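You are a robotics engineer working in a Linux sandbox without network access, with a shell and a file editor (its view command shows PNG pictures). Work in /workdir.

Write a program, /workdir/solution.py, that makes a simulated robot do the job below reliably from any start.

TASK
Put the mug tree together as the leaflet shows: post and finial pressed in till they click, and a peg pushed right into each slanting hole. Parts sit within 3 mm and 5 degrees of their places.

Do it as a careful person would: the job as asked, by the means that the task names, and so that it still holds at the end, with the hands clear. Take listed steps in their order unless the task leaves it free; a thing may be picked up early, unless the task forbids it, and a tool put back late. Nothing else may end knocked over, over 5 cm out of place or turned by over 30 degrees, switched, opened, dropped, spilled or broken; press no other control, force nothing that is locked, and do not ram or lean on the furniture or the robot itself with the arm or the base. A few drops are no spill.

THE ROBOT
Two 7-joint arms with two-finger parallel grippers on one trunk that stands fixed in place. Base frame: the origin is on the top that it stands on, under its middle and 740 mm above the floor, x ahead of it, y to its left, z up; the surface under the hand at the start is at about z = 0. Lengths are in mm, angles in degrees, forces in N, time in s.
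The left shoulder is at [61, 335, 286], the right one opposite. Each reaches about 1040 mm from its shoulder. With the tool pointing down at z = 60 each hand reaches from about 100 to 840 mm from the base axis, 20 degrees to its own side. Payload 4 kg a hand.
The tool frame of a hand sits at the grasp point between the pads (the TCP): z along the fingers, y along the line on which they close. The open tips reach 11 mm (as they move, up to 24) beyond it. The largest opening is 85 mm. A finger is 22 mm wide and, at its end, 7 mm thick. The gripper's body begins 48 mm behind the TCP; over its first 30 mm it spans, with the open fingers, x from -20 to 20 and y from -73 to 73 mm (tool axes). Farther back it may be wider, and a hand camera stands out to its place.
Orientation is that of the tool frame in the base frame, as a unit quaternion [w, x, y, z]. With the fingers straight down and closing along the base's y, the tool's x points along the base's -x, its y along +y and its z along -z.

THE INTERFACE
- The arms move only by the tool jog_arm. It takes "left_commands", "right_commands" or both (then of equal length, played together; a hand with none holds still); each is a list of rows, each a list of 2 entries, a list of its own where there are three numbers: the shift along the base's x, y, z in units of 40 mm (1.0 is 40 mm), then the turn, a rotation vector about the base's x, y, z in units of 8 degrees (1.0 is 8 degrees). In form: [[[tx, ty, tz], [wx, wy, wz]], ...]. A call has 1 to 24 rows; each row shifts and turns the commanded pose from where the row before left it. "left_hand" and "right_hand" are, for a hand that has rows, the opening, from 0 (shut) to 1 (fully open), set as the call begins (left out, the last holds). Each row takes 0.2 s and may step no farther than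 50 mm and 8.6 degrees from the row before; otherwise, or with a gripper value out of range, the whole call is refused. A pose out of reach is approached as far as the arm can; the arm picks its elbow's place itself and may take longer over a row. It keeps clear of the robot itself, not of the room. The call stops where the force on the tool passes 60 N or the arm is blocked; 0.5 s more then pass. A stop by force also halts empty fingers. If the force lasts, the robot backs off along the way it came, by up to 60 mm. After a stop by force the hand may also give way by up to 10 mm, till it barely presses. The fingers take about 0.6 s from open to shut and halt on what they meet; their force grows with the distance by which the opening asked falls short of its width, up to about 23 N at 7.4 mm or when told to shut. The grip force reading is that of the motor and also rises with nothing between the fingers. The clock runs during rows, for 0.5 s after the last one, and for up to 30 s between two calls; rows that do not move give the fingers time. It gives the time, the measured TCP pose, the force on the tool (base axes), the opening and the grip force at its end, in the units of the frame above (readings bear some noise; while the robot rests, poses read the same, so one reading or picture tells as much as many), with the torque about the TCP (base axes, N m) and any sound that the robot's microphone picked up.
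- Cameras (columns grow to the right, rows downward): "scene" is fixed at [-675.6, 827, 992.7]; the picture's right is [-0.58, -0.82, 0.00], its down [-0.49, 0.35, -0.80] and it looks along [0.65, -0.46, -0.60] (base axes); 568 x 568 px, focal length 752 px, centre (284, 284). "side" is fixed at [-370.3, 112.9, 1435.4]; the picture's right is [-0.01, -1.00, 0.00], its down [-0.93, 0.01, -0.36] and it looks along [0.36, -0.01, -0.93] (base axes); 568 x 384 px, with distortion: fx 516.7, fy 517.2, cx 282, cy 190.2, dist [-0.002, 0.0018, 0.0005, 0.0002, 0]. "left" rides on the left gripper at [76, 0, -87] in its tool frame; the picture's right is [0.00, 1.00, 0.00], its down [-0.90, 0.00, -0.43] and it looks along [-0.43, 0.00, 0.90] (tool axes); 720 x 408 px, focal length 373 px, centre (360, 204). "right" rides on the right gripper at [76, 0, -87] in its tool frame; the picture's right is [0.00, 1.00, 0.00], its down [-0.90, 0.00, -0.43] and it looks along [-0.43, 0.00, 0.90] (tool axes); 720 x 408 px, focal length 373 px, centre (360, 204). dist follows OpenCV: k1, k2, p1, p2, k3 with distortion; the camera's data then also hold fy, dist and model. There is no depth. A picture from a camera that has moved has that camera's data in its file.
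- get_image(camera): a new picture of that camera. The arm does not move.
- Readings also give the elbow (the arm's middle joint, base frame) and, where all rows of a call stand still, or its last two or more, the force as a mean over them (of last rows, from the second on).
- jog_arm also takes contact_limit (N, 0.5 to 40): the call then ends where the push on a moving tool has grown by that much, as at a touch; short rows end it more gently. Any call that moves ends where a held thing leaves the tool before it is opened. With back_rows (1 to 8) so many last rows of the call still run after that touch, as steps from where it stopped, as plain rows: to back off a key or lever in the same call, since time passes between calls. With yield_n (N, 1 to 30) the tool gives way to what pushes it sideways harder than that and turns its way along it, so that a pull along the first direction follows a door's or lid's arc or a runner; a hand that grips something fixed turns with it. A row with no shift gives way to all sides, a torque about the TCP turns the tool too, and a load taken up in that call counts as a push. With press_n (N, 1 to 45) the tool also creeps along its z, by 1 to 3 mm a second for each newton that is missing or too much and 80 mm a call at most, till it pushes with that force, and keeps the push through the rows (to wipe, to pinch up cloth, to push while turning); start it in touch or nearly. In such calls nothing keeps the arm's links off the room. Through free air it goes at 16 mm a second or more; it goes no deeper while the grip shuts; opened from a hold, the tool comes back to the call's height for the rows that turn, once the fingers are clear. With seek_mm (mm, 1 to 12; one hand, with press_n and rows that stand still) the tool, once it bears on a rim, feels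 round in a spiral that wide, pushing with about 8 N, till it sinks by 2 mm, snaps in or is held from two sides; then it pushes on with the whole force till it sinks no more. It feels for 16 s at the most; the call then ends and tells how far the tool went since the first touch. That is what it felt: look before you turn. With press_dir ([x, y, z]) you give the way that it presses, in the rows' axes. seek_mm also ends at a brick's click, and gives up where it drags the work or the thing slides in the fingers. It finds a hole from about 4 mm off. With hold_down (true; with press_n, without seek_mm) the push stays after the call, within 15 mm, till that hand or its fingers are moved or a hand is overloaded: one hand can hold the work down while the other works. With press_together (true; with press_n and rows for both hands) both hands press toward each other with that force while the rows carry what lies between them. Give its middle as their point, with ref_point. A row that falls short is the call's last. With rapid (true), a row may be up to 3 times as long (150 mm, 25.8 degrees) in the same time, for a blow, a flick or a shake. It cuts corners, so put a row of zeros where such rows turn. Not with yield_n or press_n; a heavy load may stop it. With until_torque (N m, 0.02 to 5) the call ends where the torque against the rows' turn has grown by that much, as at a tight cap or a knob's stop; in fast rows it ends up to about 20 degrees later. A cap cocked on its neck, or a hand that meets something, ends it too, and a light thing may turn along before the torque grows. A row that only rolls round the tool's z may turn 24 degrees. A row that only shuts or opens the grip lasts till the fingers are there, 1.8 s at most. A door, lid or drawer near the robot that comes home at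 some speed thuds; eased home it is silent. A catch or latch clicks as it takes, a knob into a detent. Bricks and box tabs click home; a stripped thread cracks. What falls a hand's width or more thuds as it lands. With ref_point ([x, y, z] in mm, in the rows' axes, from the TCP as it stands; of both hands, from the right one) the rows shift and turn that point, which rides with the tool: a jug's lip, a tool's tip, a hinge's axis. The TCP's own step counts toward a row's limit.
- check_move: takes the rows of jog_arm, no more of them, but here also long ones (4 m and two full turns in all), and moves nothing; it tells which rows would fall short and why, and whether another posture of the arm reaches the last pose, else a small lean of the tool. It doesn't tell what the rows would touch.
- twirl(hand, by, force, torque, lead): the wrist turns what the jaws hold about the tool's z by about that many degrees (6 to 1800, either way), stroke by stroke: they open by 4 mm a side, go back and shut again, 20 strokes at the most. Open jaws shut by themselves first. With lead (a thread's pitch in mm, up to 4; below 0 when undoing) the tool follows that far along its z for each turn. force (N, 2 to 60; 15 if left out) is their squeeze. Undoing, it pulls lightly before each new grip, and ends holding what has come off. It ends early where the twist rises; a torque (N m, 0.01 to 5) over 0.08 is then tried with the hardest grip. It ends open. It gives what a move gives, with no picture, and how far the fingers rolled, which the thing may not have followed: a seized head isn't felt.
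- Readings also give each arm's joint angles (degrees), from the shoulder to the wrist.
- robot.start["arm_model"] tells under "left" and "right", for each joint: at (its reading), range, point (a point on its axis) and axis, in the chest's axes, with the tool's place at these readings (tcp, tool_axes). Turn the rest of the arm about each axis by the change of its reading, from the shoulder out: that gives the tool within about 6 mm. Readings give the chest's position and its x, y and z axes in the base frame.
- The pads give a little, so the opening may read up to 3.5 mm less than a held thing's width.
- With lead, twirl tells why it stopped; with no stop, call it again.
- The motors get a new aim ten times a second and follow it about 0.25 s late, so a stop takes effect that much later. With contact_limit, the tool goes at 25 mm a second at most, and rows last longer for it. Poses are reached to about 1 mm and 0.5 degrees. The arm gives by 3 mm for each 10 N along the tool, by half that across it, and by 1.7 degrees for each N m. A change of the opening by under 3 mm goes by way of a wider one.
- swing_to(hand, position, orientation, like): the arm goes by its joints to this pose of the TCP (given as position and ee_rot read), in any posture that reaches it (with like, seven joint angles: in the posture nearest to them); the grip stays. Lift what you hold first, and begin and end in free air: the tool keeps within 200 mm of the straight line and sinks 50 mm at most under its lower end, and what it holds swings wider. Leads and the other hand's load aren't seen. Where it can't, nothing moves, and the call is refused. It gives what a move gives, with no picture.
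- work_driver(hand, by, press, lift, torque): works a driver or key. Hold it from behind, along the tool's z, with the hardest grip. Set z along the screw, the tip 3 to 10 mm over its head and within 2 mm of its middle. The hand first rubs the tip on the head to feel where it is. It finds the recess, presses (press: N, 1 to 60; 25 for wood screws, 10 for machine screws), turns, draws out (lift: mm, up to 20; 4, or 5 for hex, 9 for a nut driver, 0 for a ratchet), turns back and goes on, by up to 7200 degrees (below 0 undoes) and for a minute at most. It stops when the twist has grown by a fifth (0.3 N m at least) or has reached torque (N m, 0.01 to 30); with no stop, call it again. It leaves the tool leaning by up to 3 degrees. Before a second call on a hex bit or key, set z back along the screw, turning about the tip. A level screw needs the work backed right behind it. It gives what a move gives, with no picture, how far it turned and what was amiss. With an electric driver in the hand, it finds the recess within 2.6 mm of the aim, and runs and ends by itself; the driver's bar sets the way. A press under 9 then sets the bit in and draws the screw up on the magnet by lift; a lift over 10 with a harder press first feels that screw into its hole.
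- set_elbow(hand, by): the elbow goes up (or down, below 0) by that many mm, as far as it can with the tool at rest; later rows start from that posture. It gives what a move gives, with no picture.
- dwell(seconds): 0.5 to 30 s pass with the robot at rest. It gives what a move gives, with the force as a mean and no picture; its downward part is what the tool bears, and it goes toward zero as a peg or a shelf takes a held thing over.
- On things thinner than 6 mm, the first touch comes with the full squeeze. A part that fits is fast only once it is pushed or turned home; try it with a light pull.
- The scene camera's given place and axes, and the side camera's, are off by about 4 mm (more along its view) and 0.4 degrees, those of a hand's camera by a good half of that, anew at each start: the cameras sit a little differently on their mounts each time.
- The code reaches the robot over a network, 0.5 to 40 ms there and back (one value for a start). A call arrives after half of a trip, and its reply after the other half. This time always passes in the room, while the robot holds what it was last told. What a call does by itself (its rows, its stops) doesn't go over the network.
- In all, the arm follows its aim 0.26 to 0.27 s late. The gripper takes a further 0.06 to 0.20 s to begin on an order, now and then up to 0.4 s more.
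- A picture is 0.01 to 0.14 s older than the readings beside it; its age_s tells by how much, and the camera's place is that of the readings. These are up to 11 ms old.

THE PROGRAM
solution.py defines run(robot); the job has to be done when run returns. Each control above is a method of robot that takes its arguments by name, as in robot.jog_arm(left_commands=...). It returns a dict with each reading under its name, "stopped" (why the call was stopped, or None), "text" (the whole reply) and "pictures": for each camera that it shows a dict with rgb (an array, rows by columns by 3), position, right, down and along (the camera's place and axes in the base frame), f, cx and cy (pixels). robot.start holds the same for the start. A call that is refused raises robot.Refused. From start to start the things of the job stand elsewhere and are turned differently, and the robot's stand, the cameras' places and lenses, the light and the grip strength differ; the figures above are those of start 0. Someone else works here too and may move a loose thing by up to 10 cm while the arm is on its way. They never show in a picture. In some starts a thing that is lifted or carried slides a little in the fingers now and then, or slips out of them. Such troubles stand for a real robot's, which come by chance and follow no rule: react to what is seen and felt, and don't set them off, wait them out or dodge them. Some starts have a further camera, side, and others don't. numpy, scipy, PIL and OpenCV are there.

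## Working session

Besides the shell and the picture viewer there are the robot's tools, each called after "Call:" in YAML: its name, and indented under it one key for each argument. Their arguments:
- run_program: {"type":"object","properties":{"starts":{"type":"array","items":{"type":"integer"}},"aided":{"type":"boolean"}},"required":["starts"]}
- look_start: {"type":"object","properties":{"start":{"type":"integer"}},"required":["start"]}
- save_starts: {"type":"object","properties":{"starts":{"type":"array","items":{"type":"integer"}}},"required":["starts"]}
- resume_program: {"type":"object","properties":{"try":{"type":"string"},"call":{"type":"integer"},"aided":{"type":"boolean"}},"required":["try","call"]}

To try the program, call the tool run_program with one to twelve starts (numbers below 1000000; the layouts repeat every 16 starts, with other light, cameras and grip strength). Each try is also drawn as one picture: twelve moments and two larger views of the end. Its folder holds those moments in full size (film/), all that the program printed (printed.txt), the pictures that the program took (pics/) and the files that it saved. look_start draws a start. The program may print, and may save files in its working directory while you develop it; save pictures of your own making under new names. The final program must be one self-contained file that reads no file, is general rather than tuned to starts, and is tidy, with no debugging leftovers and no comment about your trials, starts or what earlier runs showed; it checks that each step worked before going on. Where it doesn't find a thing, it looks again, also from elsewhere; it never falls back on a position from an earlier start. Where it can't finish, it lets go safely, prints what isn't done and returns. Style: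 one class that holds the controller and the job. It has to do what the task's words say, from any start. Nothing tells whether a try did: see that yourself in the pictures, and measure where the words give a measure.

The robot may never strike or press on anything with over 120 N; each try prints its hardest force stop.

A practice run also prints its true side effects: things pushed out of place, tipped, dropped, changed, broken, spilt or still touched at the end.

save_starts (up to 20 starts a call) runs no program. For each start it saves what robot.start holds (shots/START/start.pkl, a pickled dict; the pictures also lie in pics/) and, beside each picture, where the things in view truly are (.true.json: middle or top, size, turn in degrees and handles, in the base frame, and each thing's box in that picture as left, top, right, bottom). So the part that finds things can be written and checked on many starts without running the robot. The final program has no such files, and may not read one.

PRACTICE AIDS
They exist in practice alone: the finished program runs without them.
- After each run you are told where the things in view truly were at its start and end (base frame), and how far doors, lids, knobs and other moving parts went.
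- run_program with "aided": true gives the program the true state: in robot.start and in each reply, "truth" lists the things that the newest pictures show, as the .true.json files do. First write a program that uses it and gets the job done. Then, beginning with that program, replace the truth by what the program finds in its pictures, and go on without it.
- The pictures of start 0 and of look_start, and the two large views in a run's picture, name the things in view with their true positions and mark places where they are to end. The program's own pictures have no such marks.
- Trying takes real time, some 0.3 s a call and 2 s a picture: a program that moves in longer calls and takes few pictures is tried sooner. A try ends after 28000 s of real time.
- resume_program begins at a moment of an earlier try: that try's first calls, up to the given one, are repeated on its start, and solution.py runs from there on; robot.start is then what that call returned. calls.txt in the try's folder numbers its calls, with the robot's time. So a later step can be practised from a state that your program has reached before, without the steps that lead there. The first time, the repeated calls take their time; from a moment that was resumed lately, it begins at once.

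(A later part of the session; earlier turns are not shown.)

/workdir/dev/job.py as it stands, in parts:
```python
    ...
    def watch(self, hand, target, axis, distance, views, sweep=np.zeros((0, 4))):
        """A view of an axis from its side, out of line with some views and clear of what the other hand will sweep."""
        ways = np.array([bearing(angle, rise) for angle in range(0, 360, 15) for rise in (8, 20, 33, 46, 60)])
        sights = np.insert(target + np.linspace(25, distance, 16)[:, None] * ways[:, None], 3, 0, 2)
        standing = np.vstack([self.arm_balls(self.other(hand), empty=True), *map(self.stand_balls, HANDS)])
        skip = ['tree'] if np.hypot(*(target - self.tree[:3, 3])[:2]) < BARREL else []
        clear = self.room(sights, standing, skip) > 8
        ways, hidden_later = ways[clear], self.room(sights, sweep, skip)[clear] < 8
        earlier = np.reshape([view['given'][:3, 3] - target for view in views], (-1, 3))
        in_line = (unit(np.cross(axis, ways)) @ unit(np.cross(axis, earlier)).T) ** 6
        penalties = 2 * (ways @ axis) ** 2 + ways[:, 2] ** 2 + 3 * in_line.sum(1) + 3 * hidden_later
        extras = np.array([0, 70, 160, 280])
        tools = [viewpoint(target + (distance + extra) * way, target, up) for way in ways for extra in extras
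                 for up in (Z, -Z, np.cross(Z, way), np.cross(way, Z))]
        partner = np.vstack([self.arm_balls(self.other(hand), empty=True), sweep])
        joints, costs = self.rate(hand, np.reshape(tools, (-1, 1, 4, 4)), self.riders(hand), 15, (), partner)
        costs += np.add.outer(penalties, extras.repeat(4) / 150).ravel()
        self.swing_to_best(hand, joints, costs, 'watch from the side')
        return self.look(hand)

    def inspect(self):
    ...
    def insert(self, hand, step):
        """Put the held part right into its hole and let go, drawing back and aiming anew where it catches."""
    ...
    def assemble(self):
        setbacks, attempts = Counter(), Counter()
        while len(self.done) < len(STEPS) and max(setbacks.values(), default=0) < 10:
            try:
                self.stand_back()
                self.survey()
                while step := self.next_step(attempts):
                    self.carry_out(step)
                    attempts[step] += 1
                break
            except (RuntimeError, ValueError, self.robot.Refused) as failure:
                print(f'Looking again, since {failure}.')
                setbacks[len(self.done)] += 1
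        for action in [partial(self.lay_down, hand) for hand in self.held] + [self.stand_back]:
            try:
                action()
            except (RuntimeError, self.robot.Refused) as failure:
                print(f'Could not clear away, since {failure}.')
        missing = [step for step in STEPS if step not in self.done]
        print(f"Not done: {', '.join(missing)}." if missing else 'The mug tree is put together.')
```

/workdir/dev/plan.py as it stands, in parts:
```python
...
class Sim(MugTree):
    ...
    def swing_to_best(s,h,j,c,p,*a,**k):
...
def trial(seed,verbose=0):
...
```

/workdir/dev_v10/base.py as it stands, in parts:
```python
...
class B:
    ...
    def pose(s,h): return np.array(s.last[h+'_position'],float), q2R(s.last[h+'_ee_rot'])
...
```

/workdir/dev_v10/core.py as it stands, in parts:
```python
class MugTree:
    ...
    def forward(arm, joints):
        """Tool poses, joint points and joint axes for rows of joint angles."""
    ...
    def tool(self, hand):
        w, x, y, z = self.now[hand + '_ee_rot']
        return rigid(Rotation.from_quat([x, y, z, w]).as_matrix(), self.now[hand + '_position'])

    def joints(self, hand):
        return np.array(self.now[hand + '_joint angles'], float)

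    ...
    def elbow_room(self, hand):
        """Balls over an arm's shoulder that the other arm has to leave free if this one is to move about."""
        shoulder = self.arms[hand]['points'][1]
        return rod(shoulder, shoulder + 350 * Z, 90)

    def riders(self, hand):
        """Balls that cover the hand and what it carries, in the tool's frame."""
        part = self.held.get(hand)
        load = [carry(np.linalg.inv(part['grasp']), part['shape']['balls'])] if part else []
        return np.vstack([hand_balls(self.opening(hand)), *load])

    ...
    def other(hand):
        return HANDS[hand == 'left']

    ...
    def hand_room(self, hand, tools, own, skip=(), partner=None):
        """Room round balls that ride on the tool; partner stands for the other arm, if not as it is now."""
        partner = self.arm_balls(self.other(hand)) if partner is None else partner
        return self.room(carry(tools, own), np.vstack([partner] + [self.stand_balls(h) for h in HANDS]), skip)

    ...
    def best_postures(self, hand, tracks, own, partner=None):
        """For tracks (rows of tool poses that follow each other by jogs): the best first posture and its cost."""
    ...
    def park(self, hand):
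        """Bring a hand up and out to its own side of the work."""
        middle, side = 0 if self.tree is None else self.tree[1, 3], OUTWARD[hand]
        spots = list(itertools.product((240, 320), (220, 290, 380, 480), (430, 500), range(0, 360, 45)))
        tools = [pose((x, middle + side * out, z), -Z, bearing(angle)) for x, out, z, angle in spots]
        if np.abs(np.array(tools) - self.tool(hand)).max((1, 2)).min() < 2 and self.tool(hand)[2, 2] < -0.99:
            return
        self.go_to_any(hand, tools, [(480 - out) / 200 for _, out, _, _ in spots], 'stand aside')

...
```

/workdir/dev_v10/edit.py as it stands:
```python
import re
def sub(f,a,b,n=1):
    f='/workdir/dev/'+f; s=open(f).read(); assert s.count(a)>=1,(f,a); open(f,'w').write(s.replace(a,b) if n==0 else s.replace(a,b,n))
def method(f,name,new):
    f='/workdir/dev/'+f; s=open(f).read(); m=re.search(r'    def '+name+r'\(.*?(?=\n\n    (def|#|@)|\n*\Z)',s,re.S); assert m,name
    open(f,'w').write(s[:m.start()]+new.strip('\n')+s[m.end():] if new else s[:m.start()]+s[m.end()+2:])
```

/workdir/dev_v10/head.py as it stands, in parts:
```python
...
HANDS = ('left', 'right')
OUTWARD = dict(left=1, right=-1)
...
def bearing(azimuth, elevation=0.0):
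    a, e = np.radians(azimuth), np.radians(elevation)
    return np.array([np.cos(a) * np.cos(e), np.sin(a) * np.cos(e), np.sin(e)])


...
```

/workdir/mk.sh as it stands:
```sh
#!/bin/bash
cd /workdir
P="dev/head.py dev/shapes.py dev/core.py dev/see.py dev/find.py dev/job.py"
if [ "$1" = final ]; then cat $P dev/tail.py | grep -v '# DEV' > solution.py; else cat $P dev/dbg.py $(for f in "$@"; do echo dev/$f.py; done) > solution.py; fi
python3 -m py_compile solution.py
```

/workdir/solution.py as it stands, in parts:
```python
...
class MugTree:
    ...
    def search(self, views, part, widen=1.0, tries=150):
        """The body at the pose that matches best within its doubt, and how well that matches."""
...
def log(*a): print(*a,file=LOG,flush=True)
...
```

```bash
cd /workdir/dev; pkill -f plan.py; (SRC=/tmp/snap python3 plan.py v 1037 2>&1 | grep -v 'look over' | cut -c1-160 | sed -n 1,50p) ; cat > t61.py <<'E'
from plan import *
import functools; print=functools.partial(print,file=sys.stderr)
orig=Sim.choose
def choose(s,step):
    try: return orig(s,step)
    except RuntimeError:
        for n,p in s.loose.items(): print(n,p['frame'][:3,3].round())
        print([s.arms[h]['points'][0].round() for h in HANDS]); sys.exit()
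Sim.choose=choose
trial(int(sys.argv[1]))
E
python3 t61.py 1003 & python3 t61.py 1004; wait;  python3 t61.py 1012 & python3 t61.py 1019; wait
```

```text
  best right stand aside [2.13 2.13 2.19] 32 128
  best left stand aside [0.8  0.84 0.85] 32 128
  best right stand aside [1.95 2.   2.02] 32 128
> post
  best right take the post [1.99 2.1  2.39] 4 4
  best right put in the post [1.25 1.26 1.3 ] 8 12
  best left watch from the side [2.26 2.35 2.38] 86 1664
  best right stand aside [2.04 2.07 2.11] 32 128
  best left stand aside [1.01 1.03 1.07] 32 128
  best left watch from the side [1.19 1.43 1.45] 151 1664
  best left stand aside [1.01 1.05 1.06] 32 128
  best right watch from the side [1.37 1.53 1.64] 389 1728
  best right stand aside [2.25 2.31 2.31] 32 128
> lower peg 1
  best right turn the tree [1.29 1.29 1.29] 12 12
  best left watch from the side [1.24 1.41 1.45] 146 1696
  best left stand aside [1.04 1.09 1.1 ] 24 128
  best right watch from the side [1.03 1.17 1.19] 429 1696
  best right stand aside [2.43 2.48 2.49] 24 128
  !! turn 1 [ 20. -35.]
  best right take the lower peg 1 [2.9  3.11 3.16] 15 15
  best right put in the lower peg 1 [1.46 1.94  inf] 2 12
  !! near put in the lower peg 1 11
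  best left watch from the side [7.63 8.67 8.78] 4 1008
  best left stand aside [inf inf inf] 0 128
  !! NOWAY left stand aside lower peg 1 0
  best right stand aside [inf inf inf] 0 128
  !! NOWAY right stand aside lower peg 1 0
Looking again, since the right arm finds no way to stand aside.
  best left stand aside [inf inf inf] 0 128
  !! NOWAY left stand aside lower peg 1 0
  best right stand aside [inf inf inf] 0 128
  !! NOWAY right stand aside lower peg 1 0
Looking again, since the right arm finds no way to stand aside.
  best left stand aside [inf inf inf] 0 128
  !! NOWAY left stand aside lower peg 1 0
  best right stand aside [inf inf inf] 0 128
  !! NOWAY right stand aside lower peg 1 0
Looking again, since the right arm finds no way to stand aside.
  best left stand aside [inf inf inf] 0 128
  !! NOWAY left stand aside lower peg 1 0
  best right stand aside [inf inf inf] 0 128
  !! NOWAY right stand aside lower peg 1 0
Looking again, since the right arm finds no way to stand aside.
  best left stand aside [inf inf inf] 0 128
  !! NOWAY left stand aside lower peg 1 0
  best right stand aside [inf inf inf] 0 128
  !! NOWAY right stand aside lower peg 1 0
Looking again, since the right arm finds no way to stand aside.
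  best left stand aside [inf inf inf] 0 128finial 0 [ -15. -696.    9.]
peg 7 [ 128. -327.    1.]
[array([ 60., 330., 158.]), array([  60., -330.,  158.])]
finial 0 [ 108. -557.    9.]
peg 5 [  98. -277.    0.]
[array([ 60., 330., 158.]), array([  60., -330.,  158.])]
finial 0 [  8. 393.   9.]
[array([ 60., 330., 158.]), array([  60., -330.,  158.])]
finial 0 [82.  5.  9.]
[array([ 60., 330., 158.]), array([  60., -330.,  158.])]
```

```bash
cd /workdir/dev; grep -h 'stand aside' ../runs/045_start127/log.txt | head -12;  grep -h 'stand aside' ../runs/045_start121/log.txt | head -8; cat > t62.py <<'E'
from plan import *
import functools; print=functools.partial(print,file=sys.stderr)
orig=Sim.park; n=[0]
def park(s,hand):
    try: return orig(s,hand)
    except RuntimeError:
        middle, side = s.tree[1, 3], OUTWARD[hand]
        spots = list(itertools.product((240, 320), (220, 290, 380, 480), (430, 500), range(0, 360, 45)))
        tools = np.array([pose((x, middle + side * out, z), -Z, bearing(angle)) for x, out, z, angle in spots])
        print(hand,s.bounds,s.tool(hand)[:3,3].round(),s.forward(s.arms[hand],s.joints(hand)[None])[1][0,[1,3,5]].round().tolist())
        print(s.hand_room(hand,tools,s.riders(hand)).reshape(16,8).max(1).round())
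        print(np.isfinite(s.best_postures(hand,tools[:,None],s.riders(hand))[1]).reshape(16,8).sum(1))
        print(np.isfinite(s.best_postures(hand,tools[:,None],s.riders(hand),s.elbow_room(s.other(hand)))[1]).reshape(16,8).sum(1))
        n[0]+=1
        if n[0]==2: sys.exit()
        raise
Sim.park=park
trial(int(sys.argv[1]))
E
python3 t62.py 1037
```

```text
  best right stand aside [1.91 1.96 1.97] 32 128
  best left stand aside [0.8  0.85 0.86] 40 128
  best right stand aside [1.89 1.92 1.95] 32 128
  best right stand aside [1.91 1.96 1.98] 32 128
  best left stand aside [0.97 1.02 1.03] 40 128
  best left stand aside [0.98 1.01 1.03] 40 128
  best right stand aside [1.98 2.01 2.05] 32 128
  best left stand aside [0.98 1.01 1.03] 32 128
  best right stand aside [2.01 2.02 2.08] 32 128
  best left stand aside [1.   1.04 1.04] 40 128
  best right stand aside [1.96 2.02 2.07] 32 128
  best left stand aside [0.97 1.01 1.04] 40 128
  best right stand aside [1.2  1.23 1.27] 52 128
  best left stand aside [0.83 0.86 0.88] 64 128
  best right stand aside [1.32 1.34 1.38] 52 128
  best left stand aside [1.02 1.02 1.04] 64 128
  best right stand aside [1.52 1.57 1.58] 52 128
  best left stand aside [0.92 0.98 0.98] 64 128
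  best right stand aside [1.45 1.46 1.51] 52 128
  best left stand aside [0.93 0.93 0.96] 64 128left [ 635. 1025.  955.] [  25. -337.  426.] [[65.0, 329.0, 286.0], [19.0, 121.0, 649.0], [-56.0, -183.0, 682.0]]
[ -9.  19. -43. -40. -69. -58.   5. -17.  12.  24. -33. -39. -67. -56.   6. -17.]
[0 0 0 0 8 0 8 0 0 0 0 0 0 0 8 0]
[0 0 0 0 8 0 8 0 0 0 0 0 0 0 8 0]
right [ 635. 1025.  955.] [ 195. -410.  156.] [[64.0, -334.0, 286.0], [279.0, -135.0, 588.0], [400.0, -245.0, 319.0]]
[178. 236. 166. 166.  76.  76. -24. -24. 178. 236. 166. 166.  76.  76. -24. -24.]
[0 0 0 0 0 0 0 0 0 0 0 0 0 0 0 0]
[8 0 8 0 0 0 0 0 8 0 0 0 0 0 0 0]
```

```bash
cd /workdir; python3 - <<'E'
import sys; sys.path.insert(0,'/workdir/dev')
from edit import *
sub('core.py',"(220, 290, 380, 480), (430, 500)","(220, 290, 380, 480, 720), (430, 500)")
sub('core.py',"[(480 - out) / 200 for","[abs(480 - out) / 200 for")
sub('job.py',"""        costs += np.add.outer(penalties, extras.repeat(4) / 150).ravel()
        self.swing_to_best(hand, joints, costs, 'watch from the side')
""","""        costs += np.add.outer(penalties, extras.repeat(4) / 150).ravel()
        if np.isfinite(costs).any():
            self.swing_to_best(hand, joints, costs, 'watch from the side')
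""")
E
cp dev/{head,shapes,core,see,find,job}.py /tmp/snap; cd dev; (SRC=/tmp/snap python3 plan.py l 1037 1047 > /tmp/a1 2>&1 &) ; SRC=/tmp/snap python3 plan.py l 1013 1 2 > /tmp/a2 2>&1; sleep 5; cut -c1-400 /tmp/a1 /tmp/a2; cat inject.py
```

```text
1037 L13 tree [ 141. -473.] OK   swings 127 turns 1 cpu 26 route 2s [(76, 2), (2, 0), (0, 0)] watch 4 7.6  ['turn 1 [ 20. -35.]', 'near put in the lower peg 1 11'] 90/70 68/44 84/81 60/87 48/71 58/68 65/64 71/82 47/70
1047 L 7 tree [193. 522.] OK   swings 127 turns 0 cpu 25 route 5s [(78, 34), (3, 0), (0, 0)] watch 14 4.2   60/70 84/58 46/52 60/86 40/83 43/57 15/15 87/71 42/70 64/88
1013 L 5 tree [276. 537.] OK   swings 135 turns 0 cpu 25 route 4s [(80, 12), (1, 0), (0, 0)] watch 2 8.0   75/70 89/86 57/39 63/72 78/58 85/59 67/87 78/87 49/82 0/12
   1 L 1 tree [238.  19.] OK   swings 158 turns 1 cpu 30 route 5s [(85, 24), (3, 0), (0, 0)] watch 74 2.6  ['turn 1 [-0.  0.]'] 75/70 48/87 63/87 54/81 84/81 89/86 87/79 56/89 49/57 67/87
   2 L 2 tree [172.  40.] OK   swings 159 turns 1 cpu 31 route 5s [(88, 21), (0, 0), (0, 0)] watch 147 2.2  ['turn 1 [0. 0.]'] 60/70 77/88 53/74 62/86 87/79 89/86 87/72 81/72 49/70 76/75

# ---- injected troubles, by the foot's true place
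PLAN=eval(open('/workdir/dev/INJECT').read())
def _plan(s):
    if not hasattr(s,'plan_'):
        foot=[t for t in s.robot.start['truth'] if t['name']=='mug tree foot']
        c=np.array(foot[0]['centre'][:2]) if foot else s.tree[:2,3]
        FEET={0:(175,17),1:(238,19),2:(172,40),3:(202,56),4:(188,8),5:(245,37),6:(162,46),7:(223,22),8:(161,31),9:(128,35),10:(254,19),11:(143,45),12:(206,32),13:(171,25),14:(158,12),15:(204,-442)}
        lay=min(FEET,key=lambda k:np.linalg.norm(c-FEET[k])); s.plan_=list(PLAN.get(lay,[])); log('INJECT layout',lay,s.plan_)
    return s.plan_
def _due(s,kind,step):
    for p in _plan(s):
        if p[0]==kind and p[1]==step: s.plan_.remove(p); log('INJECT',p); print('INJECT',p); return p
def _drop(s,hand):
    s.now=s.robot.jog_arm(**{hand+'_commands':[[[0,0,0],[0,0,0]]]*3,hand+'_hand':0.7}); s.ncall+=1
    s.grip(hand,0)
_offer=Dev.offer
def _offer2(s,hand,step):
    if _due(s,'drop',step): _drop(s,hand)
    if p:=_due(s,'dropat',step):
        s.go_to_any(hand,[rigid(s.tool(hand)[:3,:3],s.tree[:3,3]+p[2]) @ rigid(turn(Z,a)) for a in range(0,360,30)],0,'inject'); _drop(s,hand)
    if p:=_due(s,'tree',step): s.set_tree(shifted(s.tree,p[2]))
    return _offer(s,hand,step)
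Dev.offer=_offer2
_wh=Dev.watch_hole
def _wh2(s,hand,step,*a):
    if hand in s.held and _due(s,'dropfar',step): _drop(s,hand)
    return _wh(s,hand,step,*a)
Dev.watch_hole=_wh2
_fetch=Dev.fetch
def _fetch2(s,step):
    if p:=_due(s,'part',step):
        for n,q in list(s.loose.items()):
            if q['shape'] is STEPS[step]['shape']: s.note(n,q['shape'],shifted(q['frame'],p[2]))
    return _fetch(s,step)
Dev.fetch=_fetch2
```

```bash
cd /workdir; python3 - <<'E'
import sys; sys.path.insert(0,'/workdir/dev')
from edit import *
sub('job.py',"except (RuntimeError, ValueError, self.robot.Refused) as failure:","except (RuntimeError, ValueError, IndexError, self.robot.Refused) as failure:")
E
./mk.sh final; wc solution.py; awk 'length>120' solution.py | wc -l; python3 -m pyflakes solution.py 2>&1 | head; grep -n 'open(\|DEV\|pickle\|truth\|imwrite\|#' solution.py; python3 - <<'E'
import ast,re
src=open('/workdir/solution.py').read(); t=ast.parse(src)
names=[n.name for n in ast.walk(t) if isinstance(n,ast.FunctionDef)]+[x.id for n in t.body if isinstance(n,ast.Assign) for tg in n.targets for x in ast.walk(tg) if isinstance(x,ast.Name)]+[a.asname or a.name for n in t.body if isinstance(n,(ast.Import,ast.ImportFrom)) for a in n.names]
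print([n for n in names if len(re.findall(r'\b'+n+r'\b',src))<2])
E
sed -n 180,232p solution.py >/dev/null; rm -rf dev_v11; cp -r dev dev_v11
```

```text
 1494 10291 86142 solution.py
0
python3.13: No module named pyflakes
22:BACK, LIFT = 55.0, 70.0  # how far the fingers draw back from a grasp, and lift what they have taken
23:FAR, NEAR, ENTRY = 30.0, 5.0, 9.0  # a part's two halts before its hole, and a peg's halt inside it
24:CELL = 5.0  # the mesh of the table's map
215:# The kit, as heights above the table in the finished tree or above a part's lower end.
218:# A peg hangs loosely in its hole, by the least angle on an edge between two facets of its tenon and by the most on a
219:# facet. While the tree is touched, the pegs in it creep from edge to facet. A peg's x points to one of its facets.
236:# The leaflet's steps in their order: the part, its hole's mouth in the tree, and the hole's depth and radius.
266:    # ---------------------------------------------------------------- kinematics
344:    # ---------------------------------------------------------------- clearance
439:    # ---------------------------------------------------------------- motion
599:    # ---------------------------------------------------------------- pictures
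737:    # ---------------------------------------------------------------- finding things
886:    # ---------------------------------------------------------------- the tree
985:    # ---------------------------------------------------------------- looking round
1069:    # ---------------------------------------------------------------- picking up
1268:    # ---------------------------------------------------------------- turning the tree
1322:    # ---------------------------------------------------------------- putting in
1444:    # ---------------------------------------------------------------- the job
['run', '__init__']
```

Call:
run_program:
  starts: [1000,1001,1002,1003,1004,1005,1006,1007,1008,1009,1010,1011]

```text
start 1000: the program ran to its end; ended at 661 s after 408 calls; force stops 0; side effects: none; picture: runs/046_start1000/film.png
truly, at the start (base frame, mm): mug tree foot middle [161.0, 31.0, 11.0], turned 0.0 degrees; maple peg middle [86.0, 206.0, 45.0], turned -79.0 degrees; maple peg middle [96.0, 153.0, 45.0], turned -79.0 degrees; maple peg middle [140.0, 216.0, 45.0], turned -79.0 degrees; maple peg middle [150.0, 163.0, 45.0], turned -79.0 degrees; maple peg middle [194.0, 226.0, 45.0], turned -79.0 degrees; maple peg middle [204.0, 173.0, 45.0], turned -79.0 degrees; mug tree post middle [151.0, -205.0, 120.0], turned -62.0 degrees; maple finial middle [82.0, -226.0, 24.0], turned -148.0 degrees; leaflet middle [438.0, 23.0, 133.0], turned -91.0 degrees; leaflet middle [447.0, 570.0, 133.0], turned -90.0 degrees; yellow pen blank middle [255.0, 420.0, 40.0], turned -90.0 degrees; post board middle [128.0, -130.0, 9.0], turned -90.0 degrees; dowel board middle [145.0, 190.0, 9.0], turned -79.0 degrees; end bushing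 middle [207.0, 420.0, 27.0], turned -90.0 degrees; purple pen blank middle [255.0, 720.0, 44.0], turned -90.0 degrees
truly, at the end (base frame, mm): mug tree foot middle [163.0, 34.0, 11.0], turned 12.0 degrees; maple peg middle [198.0, 10.0, 165.0], turned 55.0 degrees; maple peg middle [128.0, 59.0, 165.0], turned -125.0 degrees; maple peg middle [123.0, 16.0, 220.0], turned -82.0 degrees; maple peg middle [201.0, 53.0, 219.0], turned 100.0 degrees; maple peg middle [158.0, -8.0, 111.0], turned -50.0 degrees; maple peg middle [167.0, 77.0, 111.0], turned -48.0 degrees; mug tree post middle [163.0, 34.0, 126.0], turned -95.0 degrees; maple finial middle [163.0, 34.0, 260.0], turned -138.0 degrees; leaflet middle [447.0, 570.0, 133.0], turned -90.0 degrees; yellow pen blank middle [255.0, 420.0, 40.0], turned -90.0 degrees; end bushing middle [207.0, 420.0, 27.0], turned -90.0 degrees; purple pen blank middle [255.0, 720.0, 44.0], turned -90.0 degrees
The mug tree is put together.

start 1001: the program ran to its end; ended at 1053 s after 611 calls; force stops 0; side effects: none; picture: runs/046_start1001/film.png
truly, at the start (base frame, mm): mug tree foot middle [128.0, 35.0, 11.0], turned -91.0 degrees; maple peg middle [12.0, 218.0, 45.0], turned -86.0 degrees; maple peg middle [14.0, 164.0, 45.0], turned -92.0 degrees; maple peg middle [67.0, 220.0, 45.0], turned -83.0 degrees; maple peg middle [69.0, 166.0, 45.0], turned -94.0 degrees; maple peg middle [122.0, 222.0, 45.0], turned -102.0 degrees; maple peg middle [124.0, 168.0, 45.0], turned -89.0 degrees; mug tree post middle [274.0, 66.0, 21.0], turned 2.0 degrees; maple finial middle [-1.0, -151.0, 24.0], turned 111.0 degrees; leaflet middle [391.0, 107.0, 133.0], turned -90.0 degrees; leaflet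 middle [447.0, 570.0, 133.0], turned -90.0 degrees; yellow pen blank middle [255.0, 420.0, 40.0], turned -90.0 degrees; end bushing middle [207.0, 420.0, 27.0], turned -90.0 degrees; post board middle [151.0, -132.0, 9.0], turned -82.0 degrees; right peg board middle [183.0, 420.0, 20.0], turned -90.0 degrees; knurled mandrel nut middle [198.0, 345.0, 8.0], turned -90.0 degrees
truly, at the end (base frame, mm): mug tree foot middle [167.0, 35.0, 11.0], turned -170.0 degrees; maple peg middle [174.0, -8.0, 219.0], turned 104.0 degrees; maple peg middle [160.0, 77.0, 219.0], turned 28.0 degrees; maple peg middle [134.0, 7.0, 165.0], turned -38.0 degrees; maple peg middle [200.0, 62.0, 165.0], turned 146.0 degrees; maple peg middle [127.0, 49.0, 111.0], turned -70.0 degrees; maple peg middle [207.0, 19.0, 111.0], turned 66.0 degrees; mug tree post middle [167.0, 35.0, 126.0], turned -21.0 degrees; maple finial middle [167.0, 35.0, 260.0], turned 136.0 degrees; leaflet middle [447.0, 570.0, 133.0], turned -90.0 degrees; yellow pen blank middle [255.0, 420.0, 40.0], turned -90.0 degrees; end bushing middle [207.0, 420.0, 27.0], turned -90.0 degrees; purple pen blank middle [255.0, 720.0, 44.0], turned -90.0 degrees
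The mug tree is put together.

start 1002: the program ran to its end; ended at 670 s after 409 calls; force stops 0; side effects: none; picture: runs/046_start1002/film.png
truly, at the start (base frame, mm): mug tree foot middle [254.0, 19.0, 11.0], turned -17.0 degrees; maple peg middle [99.0, 217.0, 45.0], turned -88.0 degrees; maple peg middle [100.0, 163.0, 45.0], turned -88.0 degrees; maple peg middle [154.0, 218.0, 45.0], turned -88.0 degrees; maple peg middle [155.0, 164.0, 45.0], turned -88.0 degrees; maple peg middle [209.0, 220.0, 45.0], turned -88.0 degrees; maple peg middle [210.0, 166.0, 45.0], turned -88.0 degrees; mug tree post middle [303.0, -149.0, 120.0], turned -96.0 degrees; maple finial middle [134.0, -267.0, 24.0], turned -9.0 degrees; leaflet middle [489.0, 68.0, 133.0], turned -101.0 degrees; yellow pen blank middle [255.0, 420.0, 40.0], turned -90.0 degrees; knurled mandrel nut middle [198.0, 345.0, 8.0], turned -90.0 degrees; leaflet middle [447.0, 570.0, 133.0], turned -90.0 degrees; dowel board middle [154.0, 191.0, 9.0], turned -88.0 degrees; right peg board middle [183.0, 420.0, 20.0], turned -90.0 degrees; nylon washer middle [111.0, 420.0, 29.0], turned -90.0 degrees
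truly, at the end (base frame, mm): mug tree foot middle [254.0, 22.0, 11.0], turned 0.0 degrees; maple peg middle [290.0, -2.0, 165.0], turned -166.0 degrees; maple peg middle [219.0, 46.0, 165.0], turned -124.0 degrees; maple peg middle [293.0, 41.0, 219.0], turned 73.0 degrees; maple peg middle [215.0, 4.0, 219.0], turned -50.0 degrees; maple peg middle [252.0, -21.0, 111.0], turned -3.0 degrees; maple peg middle [257.0, 65.0, 111.0], turned -142.0 degrees; mug tree post middle [254.0, 22.0, 126.0], turned -94.0 degrees; maple finial middle [254.0, 22.0, 260.0], turned -89.0 degrees; leaflet middle [447.0, 570.0, 133.0], turned -90.0 degrees; yellow pen blank middle [255.0, 420.0, 40.0], turned -90.0 degrees; purple pen blank middle [255.0, 720.0, 44.0], turned -90.0 degrees; right peg board middle [183.0, 420.0, 20.0], turned -90.0 degrees
The mug tree is put together.

start 1003: the program ran to its end; ended at 663 s after 406 calls; force stops 0; side effects: none; picture: runs/046_start1003/film.png
truly, at the start (base frame, mm): mug tree foot middle [144.0, 45.0, 11.0], turned 95.0 degrees; maple peg middle [42.0, 227.0, 45.0], turned -83.0 degrees; maple peg middle [48.0, 174.0, 45.0], turned -83.0 degrees; maple peg middle [96.0, 234.0, 45.0], turned -83.0 degrees; maple peg middle [103.0, 180.0, 45.0], turned -83.0 degrees; maple peg middle [151.0, 240.0, 45.0], turned -83.0 degrees; maple peg middle [157.0, 186.0, 45.0], turned -83.0 degrees; mug tree post middle [278.0, -48.0, 120.0], turned 140.0 degrees; maple finial middle [59.0, -107.0, 32.0], turned -87.0 degrees; leaflet middle [472.0, 75.0, 133.0], turned -84.0 degrees; leaflet middle [447.0, 570.0, 133.0], turned -90.0 degrees; yellow pen blank middle [255.0, 420.0, 40.0], turned -90.0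 degrees; right peg board middle [183.0, 420.0, 20.0], turned -90.0 degrees; purple pen blank middle [255.0, 720.0, 44.0], turned -90.0 degrees; nylon washer middle [111.0, 420.0, 29.0], turned -90.0 degrees; left peg board middle [183.0, 720.0, 20.0], turned -90.0 degrees
truly, at the end (base frame, mm): mug tree foot middle [144.0, 47.0, 11.0], turned 96.0 degrees; maple peg middle [149.0, 4.0, 219.0], turned 169.0 degrees; maple peg middle [105.0, 64.0, 111.0], turned -97.0 degrees; maple peg middle [140.0, 89.0, 219.0], turned -136.0 degrees; maple peg middle [109.0, 22.0, 165.0], turned -54.0 degrees; maple peg middle [179.0, 72.0, 165.0], turned 142.0 degrees; maple peg middle [183.0, 29.0, 111.0], turned 66.0 degrees; mug tree post middle [144.0, 47.0, 126.0], turned 156.0 degrees; maple finial middle [144.0, 47.0, 260.0], turned -66.0 degrees; leaflet middle [447.0, 570.0, 133.0], turned -90.0 degrees; yellow pen blank middle [255.0, 420.0, 40.0], turned -90.0 degrees; end bushing middle [207.0, 420.0, 27.0], turned -90.0 degrees; purple pen blank middle [255.0, 720.0, 44.0], turned -90.0 degrees
The mug tree is put together.

start 1004: the program ran to its end; ended at 769 s after 454 calls; force stops 0; side effects: none; picture: runs/046_start1004/film.png
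truly, at the start (base frame, mm): mug tree foot middle [206.0, 32.0, 11.0], turned -108.0 degrees; maple peg middle [169.0, 222.0, 45.0], turned -82.0 degrees; maple peg middle [176.0, 169.0, 45.0], turned -82.0 degrees; maple peg middle [223.0, 230.0, 45.0], turned -82.0 degrees; maple peg middle [231.0, 176.0, 45.0], turned -82.0 degrees; maple peg middle [277.0, 238.0, 45.0], turned -82.0 degrees; maple peg middle [285.0, 184.0, 45.0], turned -82.0 degrees; mug tree post middle [256.0, -152.0, 120.0], turned -147.0 degrees; maple finial middle [26.0, -145.0, 32.0], turned -97.0 degrees; leaflet middle [447.0, 570.0, 133.0], turned -90.0 degrees; leaflet middle [495.0, 57.0, 133.0], turned -94.0 degrees; yellow pen blank middle [255.0, 420.0, 40.0], turned -90.0 degrees; end bushing middle [207.0, 420.0, 27.0], turned -90.0 degrees; right peg board middle [183.0, 420.0, 20.0], turned -90.0 degrees; black spacer middle [159.0, 420.0, 25.0], turned -90.0 degrees; knurled mandrel nut middle [198.0, 345.0, 8.0], turned -90.0 degrees
truly, at the end (base frame, mm): mug tree foot middle [206.0, 33.0, 11.0], turned -128.0 degrees; maple peg middle [170.0, 56.0, 219.0], turned -144.0 degrees; maple peg middle [242.0, 9.0, 219.0], turned -123.0 degrees; maple peg middle [205.0, -10.0, 165.0], turned 127.0 degrees; maple peg middle [209.0, 76.0, 165.0], turned -91.0 degrees; maple peg middle [168.0, 14.0, 111.0], turned -63.0 degrees; maple peg middle [244.0, 52.0, 111.0], turned 159.0 degrees; mug tree post middle [206.0, 33.0, 126.0], turned -153.0 degrees; maple finial middle [206.0, 33.0, 260.0], turned -84.0 degrees; leaflet middle [447.0, 570.0, 133.0], turned -90.0 degrees; yellow pen blank middle [255.0, 420.0, 40.0], turned -90.0 degrees; end bushing middle [207.0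, 420.0, 27.0], turned -90.0 degrees; purple pen blank middle [255.0, 720.0, 44.0], turned -90.0 degrees; black spacer middle [159.0, 420.0, 25.0], turned -90.0 degrees
The mug tree is put together.

start 1005: the program ran to its end; ended at 647 s after 394 calls; force stops 0; side effects: none; picture: runs/046_start1005/film.png
truly, at the start (base frame, mm): mug tree foot middle [171.0, 25.0, 11.0], turned 51.0 degrees; maple peg middle [183.0, 283.0, 45.0], turned -111.0 degrees; maple peg middle [164.0, 233.0, 45.0], turned -111.0 degrees; maple peg middle [234.0, 264.0, 45.0], turned -111.0 degrees; maple peg middle [215.0, 213.0, 45.0], turned -111.0 degrees; maple peg middle [286.0, 244.0, 45.0], turned -111.0 degrees; maple peg middle [266.0, 194.0, 45.0], turned -111.0 degrees; mug tree post middle [278.0, -158.0, 120.0], turned -16.0 degrees; maple finial middle [54.0, -138.0, 32.0], turned -97.0 degrees; leaflet middle [447.0, 570.0, 133.0], turned -90.0 degrees; leaflet middle [473.0, 60.0, 133.0], turned -100.0 degrees; yellow pen blank middle [255.0, 420.0, 40.0], turned -90.0 degrees; end bushing middle [207.0, 420.0, 27.0], turned -90.0 degrees; purple pen blank middle [255.0, 720.0, 44.0], turned -90.0 degrees; dowel board middle [225.0, 238.0, 9.0], turned -111.0 degrees; right peg board middle [183.0, 420.0, 20.0], turned -90.0 degrees
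truly, at the end (base frame, mm): mug tree foot middle [169.0, 26.0, 11.0], turned 91.0 degrees; maple peg middle [177.0, -16.0, 219.0], turned 10.0 degrees; maple peg middle [129.0, 41.0, 111.0], turned 28.0 degrees; maple peg middle [161.0, 68.0, 219.0], turned -79.0 degrees; maple peg middle [135.0, -1.0, 165.0], turned -34.0 degrees; maple peg middle [201.0, 53.0, 165.0], turned 147.0 degrees; maple peg middle [209.0, 11.0, 111.0], turned 54.0 degrees; mug tree post middle [169.0, 26.0, 126.0], turned -20.0 degrees; maple finial middle [169.0, 26.0, 260.0], turned -72.0 degrees; leaflet middle [447.0, 570.0, 133.0], turned -90.0 degrees; yellow pen blank middle [255.0, 420.0, 40.0], turned -90.0 degrees; end bushing middle [207.0, 420.0, 27.0], turned -90.0 degrees; black spacer middle [159.0, 420.0, 25.0], turned -90.0 degrees; purple pen blank middle [255.0, 720.0, 44.0], turned -90.0 degrees
The mug tree is put together.

start 1006: the program ran to its end; ended at 628 s after 394 calls; force stops 0; side effects: none; picture: runs/046_start1006/film.png
truly, at the start (base frame, mm): mug tree foot middle [158.0, 12.0, 11.0], turned 73.0 degrees; maple peg middle [136.0, 263.0, 45.0], turned -94.0 degrees; maple peg middle [132.0, 209.0, 45.0], turned -94.0 degrees; maple peg middle [191.0, 259.0, 45.0], turned -94.0 degrees; maple peg middle [187.0, 205.0, 45.0], turned -94.0 degrees; maple peg middle [245.0, 255.0, 45.0], turned -94.0 degrees; maple peg middle [241.0, 201.0, 45.0], turned -94.0 degrees; mug tree post middle [183.0, -170.0, 122.0], turned -93.0 degrees; maple finial middle [103.0, -166.0, 32.0], turned -93.0 degrees; leaflet middle [397.0, 570.0, 133.0], turned -90.0 degrees; leaflet middle [442.0, 64.0, 133.0], turned -94.0 degrees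; purple pen blank middle [205.0, 720.0, 44.0], turned -90.0 degrees; yellow pen blank middle [205.0, 420.0, 40.0], turned -90.0 degrees; dowel board middle [189.0, 232.0, 9.0], turned -94.0 degrees; end bushing middle [157.0, 420.0, 27.0], turned -90.0 degrees; post board middle [148.0, -168.0, 9.0], turned -93.0 degrees
truly, at the end (base frame, mm): mug tree foot middle [163.0, 14.0, 11.0], turned 153.0 degrees; maple peg middle [162.0, 56.0, 219.0], turned -134.0 degrees; maple peg middle [165.0, -29.0, 219.0], turned -14.0 degrees; maple peg middle [199.0, 37.0, 165.0], turned 139.0 degrees; maple peg middle [127.0, -9.0, 165.0], turned -42.0 degrees; maple peg middle [201.0, -6.0, 111.0], turned 81.0 degrees; maple peg middle [125.0, 33.0, 111.0], turned -75.0 degrees; mug tree post middle [163.0, 14.0, 126.0], turned -27.0 degrees; maple finial middle [163.0, 14.0, 260.0], turned -76.0 degrees; leaflet middle [397.0, 570.0, 133.0], turned -90.0 degrees; yellow pen blank middle [205.0, 420.0, 40.0], turned -90.0 degrees; end bushing middle [157.0, 420.0, 27.0], turned -90.0 degrees
The mug tree is put together.

start 1007: the program ran to its end; ended at 693 s after 408 calls; force stops 0; side effects: none; picture: runs/046_start1007/film.png
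truly, at the start (base frame, mm): mug tree foot middle [205.0, -441.0, 11.0], turned -22.0 degrees; maple peg middle [148.0, -241.0, 45.0], turned -78.0 degrees; maple peg middle [159.0, -293.0, 45.0], turned -78.0 degrees; maple peg middle [202.0, -229.0, 45.0], turned -78.0 degrees; maple peg middle [213.0, -282.0, 45.0], turned -78.0 degrees; maple peg middle [255.0, -218.0, 45.0], turned -78.0 degrees; maple peg middle [267.0, -270.0, 45.0], turned -78.0 degrees; mug tree post middle [214.0, -722.0, 120.0], turned 105.0 degrees; maple finial middle [114.0, -778.0, 24.0], turned -180.0 degrees; leaflet middle [449.0, -496.0, 133.0], turned -80.0 degrees; leaflet middle [447.0, 70.0, 133.0], turned -90.0 degrees; yellow pen blank middle [255.0, -80.0, 40.0], turned -90.0 degrees; end bushing middle [207.0, -80.0, 27.0], turned -90.0 degrees; knurled mandrel nut middle [198.0, -155.0, 8.0], turned -90.0 degrees; right peg board middle [183.0, -80.0, 20.0], turned -90.0 degrees; dowel board middle [207.0, -255.0, 9.0], turned -78.0 degrees
truly, at the end (base frame, mm): mug tree foot middle [244.0, -442.0, 11.0], turned -22.0 degrees; maple peg middle [201.0, -440.0, 219.0], turned -136.0 degrees; maple peg middle [286.0, -444.0, 219.0], turned 45.0 degrees; maple peg middle [224.0, -404.0, 165.0], turned -137.0 degrees; maple peg middle [264.0, -480.0, 165.0], turned 11.0 degrees; maple peg middle [267.0, -406.0, 111.0], turned 148.0 degrees; maple peg middle [221.0, -479.0, 111.0], turned -75.0 degrees; mug tree post middle [244.0, -442.0, 126.0], turned 58.0 degrees; maple finial middle [244.0, -442.0, 260.0], turned -138.0 degrees; leaflet middle [447.0, 70.0, 133.0], turned -90.0 degrees; yellow pen blank middle [255.0, -80.0, 40.0], turned -90.0 degrees; end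 bushing middle [207.0, -80.0, 27.0], turned -90.0 degrees; purple pen blank middle [255.0, 220.0, 44.0], turned -90.0 degrees; black spacer middle [159.0, -80.0, 25.0], turned -90.0 degrees; nylon washer middle [111.0, -80.0, 29.0], turned -90.0 degrees; right peg board middle [183.0, -80.0, 20.0], turned -90.0 degrees
The mug tree is put together.

start 1008: the program ran to its end; ended at 651 s after 413 calls; force stops 0; side effects: none; picture: runs/046_start1008/film.png
truly, at the start (base frame, mm): mug tree foot middle [175.0, 17.0, 11.0], turned 95.0 degrees; maple peg middle [3.0, 221.0, 45.0], turned -81.0 degrees; maple peg middle [11.0, 167.0, 45.0], turned -81.0 degrees; maple peg middle [57.0, 229.0, 45.0], turned -81.0 degrees; maple peg middle [65.0, 176.0, 45.0], turned -81.0 degrees; maple peg middle [111.0, 238.0, 45.0], turned -81.0 degrees; maple peg middle [120.0, 184.0, 45.0], turned -81.0 degrees; mug tree post middle [232.0, -262.0, 120.0], turned 161.0 degrees; maple finial middle [0.0, -144.0, 24.0], turned -46.0 degrees; leaflet middle [447.0, 570.0, 133.0], turned -90.0 degrees; leaflet middle [427.0, -17.0, 133.0], turned -83.0 degrees; purple pen blank middle [255.0, 720.0, 44.0], turned -90.0 degrees; yellow pen blank middle [255.0, 420.0, 40.0], turned -90.0 degrees; left peg board middle [183.0, 720.0, 20.0], turned -90.0 degrees; end bushing middle [207.0, 420.0, 27.0], turned -90.0 degrees; post board middle [128.0, -130.0, 9.0], turned -90.0 degrees
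truly, at the end (base frame, mm): mug tree foot middle [177.0, 18.0, 11.0], turned 75.0 degrees; maple peg middle [181.0, -25.0, 219.0], turned 95.0 degrees; maple peg middle [212.0, 42.0, 165.0], turned 167.0 degrees; maple peg middle [174.0, 60.0, 219.0], turned -134.0 degrees; maple peg middle [142.0, -7.0, 165.0], turned -56.0 degrees; maple peg middle [139.0, 36.0, 111.0], turned -73.0 degrees; maple peg middle [216.0, -1.0, 111.0], turned 153.0 degrees; mug tree post middle [177.0, 18.0, 126.0], turned 155.0 degrees; maple finial middle [177.0, 18.0, 260.0], turned -26.0 degrees; leaflet middle [447.0, 570.0, 133.0], turned -90.0 degrees; yellow pen blank middle [255.0, 420.0, 40.0], turned -90.0 degrees; end bushing middle [207.0, 420.0, 27.0], turned -90.0 degrees; black spacer middle [159.0, 420.0, 25.0], turned -90.0 degrees; right peg board middle [183.0, 420.0, 20.0], turned -90.0 degrees; purple pen blank middle [255.0, 720.0, 44.0], turned -90.0 degrees
The mug tree is put together.

start 1009: the program ran to its end; ended at 701 s after 429 calls; force stops 0; side effects: none; picture: runs/046_start1009/film.png
truly, at the start (base frame, mm): mug tree foot middle [238.0, 18.0, 11.0], turned 88.0 degrees; maple peg middle [-2.0, 160.0, 45.0], turned -80.0 degrees; maple peg middle [7.0, 107.0, 45.0], turned -80.0 degrees; maple peg middle [52.0, 170.0, 45.0], turned -80.0 degrees; maple peg middle [61.0, 117.0, 45.0], turned -80.0 degrees; maple peg middle [106.0, 179.0, 45.0], turned -80.0 degrees; maple peg middle [115.0, 126.0, 45.0], turned -80.0 degrees; mug tree post middle [249.0, -107.0, 120.0], turned 127.0 degrees; maple finial middle [17.0, -127.0, 32.0], turned -86.0 degrees; leaflet middle [447.0, 570.0, 133.0], turned -90.0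 degrees; leaflet middle [446.0, -39.0, 133.0], turned -84.0 degrees; yellow pen blank middle [255.0, 420.0, 40.0], turned -90.0 degrees; end bushing middle [207.0, 420.0, 27.0], turned -90.0 degrees; knurled mandrel nut middle [198.0, 345.0, 8.0], turned -90.0 degrees; right peg board middle [183.0, 420.0, 20.0], turned -90.0 degrees; black spacer middle [159.0, 420.0, 25.0], turned -90.0 degrees
truly, at the end (base frame, mm): mug tree foot middle [241.0, 19.0, 11.0], turned 68.0 degrees; maple peg middle [203.0, -3.0, 219.0], turned -45.0 degrees; maple peg middle [278.0, 40.0, 219.0], turned 75.0 degrees; maple peg middle [204.0, 40.0, 165.0], turned -104.0 degrees; maple peg middle [241.0, -24.0, 111.0], turned -16.0 degrees; maple peg middle [277.0, -3.0, 165.0], turned -79.0 degrees; maple peg middle [241.0, 61.0, 111.0], turned -137.0 degrees; mug tree post middle [241.0, 19.0, 126.0], turned 89.0 degrees; maple finial middle [241.0, 19.0, 260.0], turned -41.0 degrees; leaflet middle [447.0, 570.0, 133.0], turned -90.0 degrees; yellow pen blank middle [255.0, 420.0, 40.0], turned -90.0 degrees; end bushing middle [207.0, 420.0, 27.0], turned -90.0 degrees; black spacer middle [159.0, 420.0, 25.0], turned -90.0 degrees; right peg board middle [183.0, 420.0, 20.0], turned -90.0 degrees; purple pen blank middle [255.0, 720.0, 44.0], turned -90.0 degrees
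The mug tree is put together.

start 1010: the program ran to its end; ended at 650 s after 387 calls; force stops 0; side effects: none; picture: runs/046_start1010/film.png
truly, at the start (base frame, mm): mug tree foot middle [172.0, 40.0, 11.0], turned -71.0 degrees; maple peg middle [158.0, 284.0, 45.0], turned -98.0 degrees; maple peg middle [150.0, 230.0, 45.0], turned -98.0 degrees; maple peg middle [212.0, 276.0, 45.0], turned -98.0 degrees; maple peg middle [205.0, 223.0, 45.0], turned -98.0 degrees; maple peg middle [267.0, 268.0, 45.0], turned -98.0 degrees; maple peg middle [259.0, 215.0, 45.0], turned -98.0 degrees; mug tree post middle [269.0, -228.0, 120.0], turned -71.0 degrees; maple finial middle [33.0, -187.0, 32.0], turned -64.0 degrees; leaflet middle [491.0, 38.0, 133.0], turned -79.0 degrees; leaflet middle [447.0, 570.0, 133.0], turned -90.0 degrees; purple pen blank middle [255.0, 720.0, 44.0], turned -90.0 degrees; dowel board middle [208.0, 249.0, 9.0], turned -98.0 degrees; yellow pen blank middle [255.0, 420.0, 40.0], turned -90.0 degrees; end bushing middle [207.0, 420.0, 27.0], turned -90.0 degrees; left peg board middle [183.0, 720.0, 20.0], turned -90.0 degrees
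truly, at the end (base frame, mm): mug tree foot middle [179.0, 40.0, 11.0], turned -73.0 degrees; maple peg middle [181.0, -3.0, 219.0], turned 2.0 degrees; maple peg middle [177.0, 83.0, 219.0], turned -135.0 degrees; maple peg middle [143.0, 18.0, 165.0], turned -42.0 degrees; maple peg middle [141.0, 60.0, 111.0], turned -76.0 degrees; maple peg middle [216.0, 62.0, 165.0], turned 165.0 degrees; maple peg middle [217.0, 20.0, 111.0], turned 63.0 degrees; mug tree post middle [179.0, 40.0, 126.0], turned -28.0 degrees; maple finial middle [179.0, 40.0, 260.0], turned -48.0 degrees; leaflet middle [447.0, 570.0, 133.0], turned -90.0 degrees; yellow pen blank middle [255.0, 420.0, 40.0], turned -90.0 degrees; end bushing middle [207.0, 420.0, 27.0], turned -90.0 degrees; purple pen blank middle [255.0, 720.0, 44.0], turned -90.0 degrees; black spacer middle [159.0, 420.0, 25.0], turned -90.0 degrees
The mug tree is put together.

start 1011: the program ran to its end; ended at 737 s after 426 calls; force stops 0; side effects: none; picture: runs/046_start1011/film.png
truly, at the start (base frame, mm): mug tree foot middle [202.0, 56.0, 11.0], turned 14.0 degrees; maple peg middle [179.0, 243.0, 45.0], turned -84.0 degrees; maple peg middle [184.0, 189.0, 45.0], turned -84.0 degrees; maple peg middle [234.0, 249.0, 45.0], turned -84.0 degrees; maple peg middle [239.0, 195.0, 45.0], turned -84.0 degrees; maple peg middle [288.0, 254.0, 45.0], turned -84.0 degrees; maple peg middle [294.0, 201.0, 45.0], turned -84.0 degrees; mug tree post middle [350.0, 47.0, 20.0], turned 175.0 degrees; maple finial middle [123.0, -179.0, 32.0], turned -68.0 degrees; leaflet middle [447.0, 570.0, 133.0], turned -90.0 degrees; leaflet middle [471.0, 118.0, 133.0], turned -96.0 degrees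; yellow pen blank middle [255.0, 420.0, 40.0], turned -90.0 degrees; end bushing middle [207.0, 420.0, 27.0], turned -90.0 degrees; right peg board middle [183.0, 420.0, 20.0], turned -90.0 degrees; black spacer middle [159.0, 420.0, 25.0], turned -90.0 degrees; purple pen blank middle [255.0, 720.0, 44.0], turned -90.0 degrees
truly, at the end (base frame, mm): mug tree foot middle [201.0, 54.0, 11.0], turned -18.0 degrees; maple peg middle [199.0, 97.0, 165.0], turned -161.0 degrees; maple peg middle [239.0, 34.0, 219.0], turned 20.0 degrees; maple peg middle [163.0, 73.0, 219.0], turned -117.0 degrees; maple peg middle [204.0, 11.0, 165.0], turned 4.0 degrees; maple peg middle [166.0, 30.0, 111.0], turned -39.0 degrees; maple peg middle [237.0, 77.0, 111.0], turned -145.0 degrees; mug tree post middle [201.0, 54.0, 126.0], turned -147.0 degrees; maple finial middle [201.0, 54.0, 260.0], turned -20.0 degrees; leaflet middle [447.0, 570.0, 133.0], turned -90.0 degrees; yellow pen blank middle [255.0, 420.0, 40.0], turned -90.0 degrees; end bushing middle [207.0, 420.0, 27.0], turned -90.0 degrees; purple pen blank middle [255.0, 720.0, 44.0], turned -90.0 degrees
The mug tree is put together.
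```

```bash
cd /workdir; cp solution.py final_v11.py; python3 - <<'E'
import glob,re,numpy as np,collections,cv2
L=collections.defaultdict(list)
for r in sorted(glob.glob('runs/03[4-9]*')+glob.glob('runs/04[0-5]*')):
    try: t=open(r+'/log.txt').read()
    except: continue
    if 'INJECT (' in t: continue
    s=int(re.search(r'start(\d+)',r)[1])
    f=re.search(r'foot \[\s*(\S+)\s+(\S+)',t); c=[re.search(r'cand %s \[\(\S+ \[(\S+), (\S+),'%n,t) for n in('post','finial')]
    if f and all(c): L[s%16].append((r,[float(x) for m in [f]+c for x in m.groups()]))
    for l in t.split('\n'):
        if 'not where it was' in l: print(r,l[:100])
n=0
for k,v in sorted(L.items()):
    A=np.array([a for _,a in v]); m=np.median(A,0); n+=len(v)
    for r,a in v:
        if abs(a-m).max()>9: print(k,r,(a-m).round())
print(n)
import os
print(sorted(os.listdir('runs/046_start1000/film')))
ims=[]
for r in sorted(glob.glob('runs/046_*')):
    ps=sorted(glob.glob(r+'/pics/*_left.png')+glob.glob(r+'/pics/*_right.png'))
    ims.append(cv2.imread(ps[-1])[:,160:560])
cv2.imwrite('v/a.jpg',np.vstack([np.hstack(ims[i:i+4]) for i in (0,4,8)]))
E
```

```text
runs/036_start54 FAILED fetch the peg is not where it was
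runs/037_start64 FAILED fetch the finial is not where it was
runs/037_start64 FAILED fetch the finial is not where it was
runs/037_start64 FAILED fetch the finial is not where it was
runs/037_start64 FAILED fetch the finial is not where it was
runs/037_start64 FAILED fetch the finial is not where it was
runs/037_start64 FAILED fetch the finial is not where it was
runs/037_start64 FAILED fetch the finial is not where it was
runs/037_start64 FAILED fetch the finial is not where it was
runs/037_start72 FAILED fetch the peg is not where it was
runs/038_start95 FAILED fetch the finial is not where it was
6 runs/043_start102 [ -0.   0.  -6. -16.  -0.   0.]
62
['00_0s.png', '01_26s.png', '02_54s.png', '03_92s.png', '04_118s.png', '05_156s.png', '06_196s.png', '07_247s.png', '08_313s.png', '09_434s.png', '10_537s.png', '11_661s.png']
```

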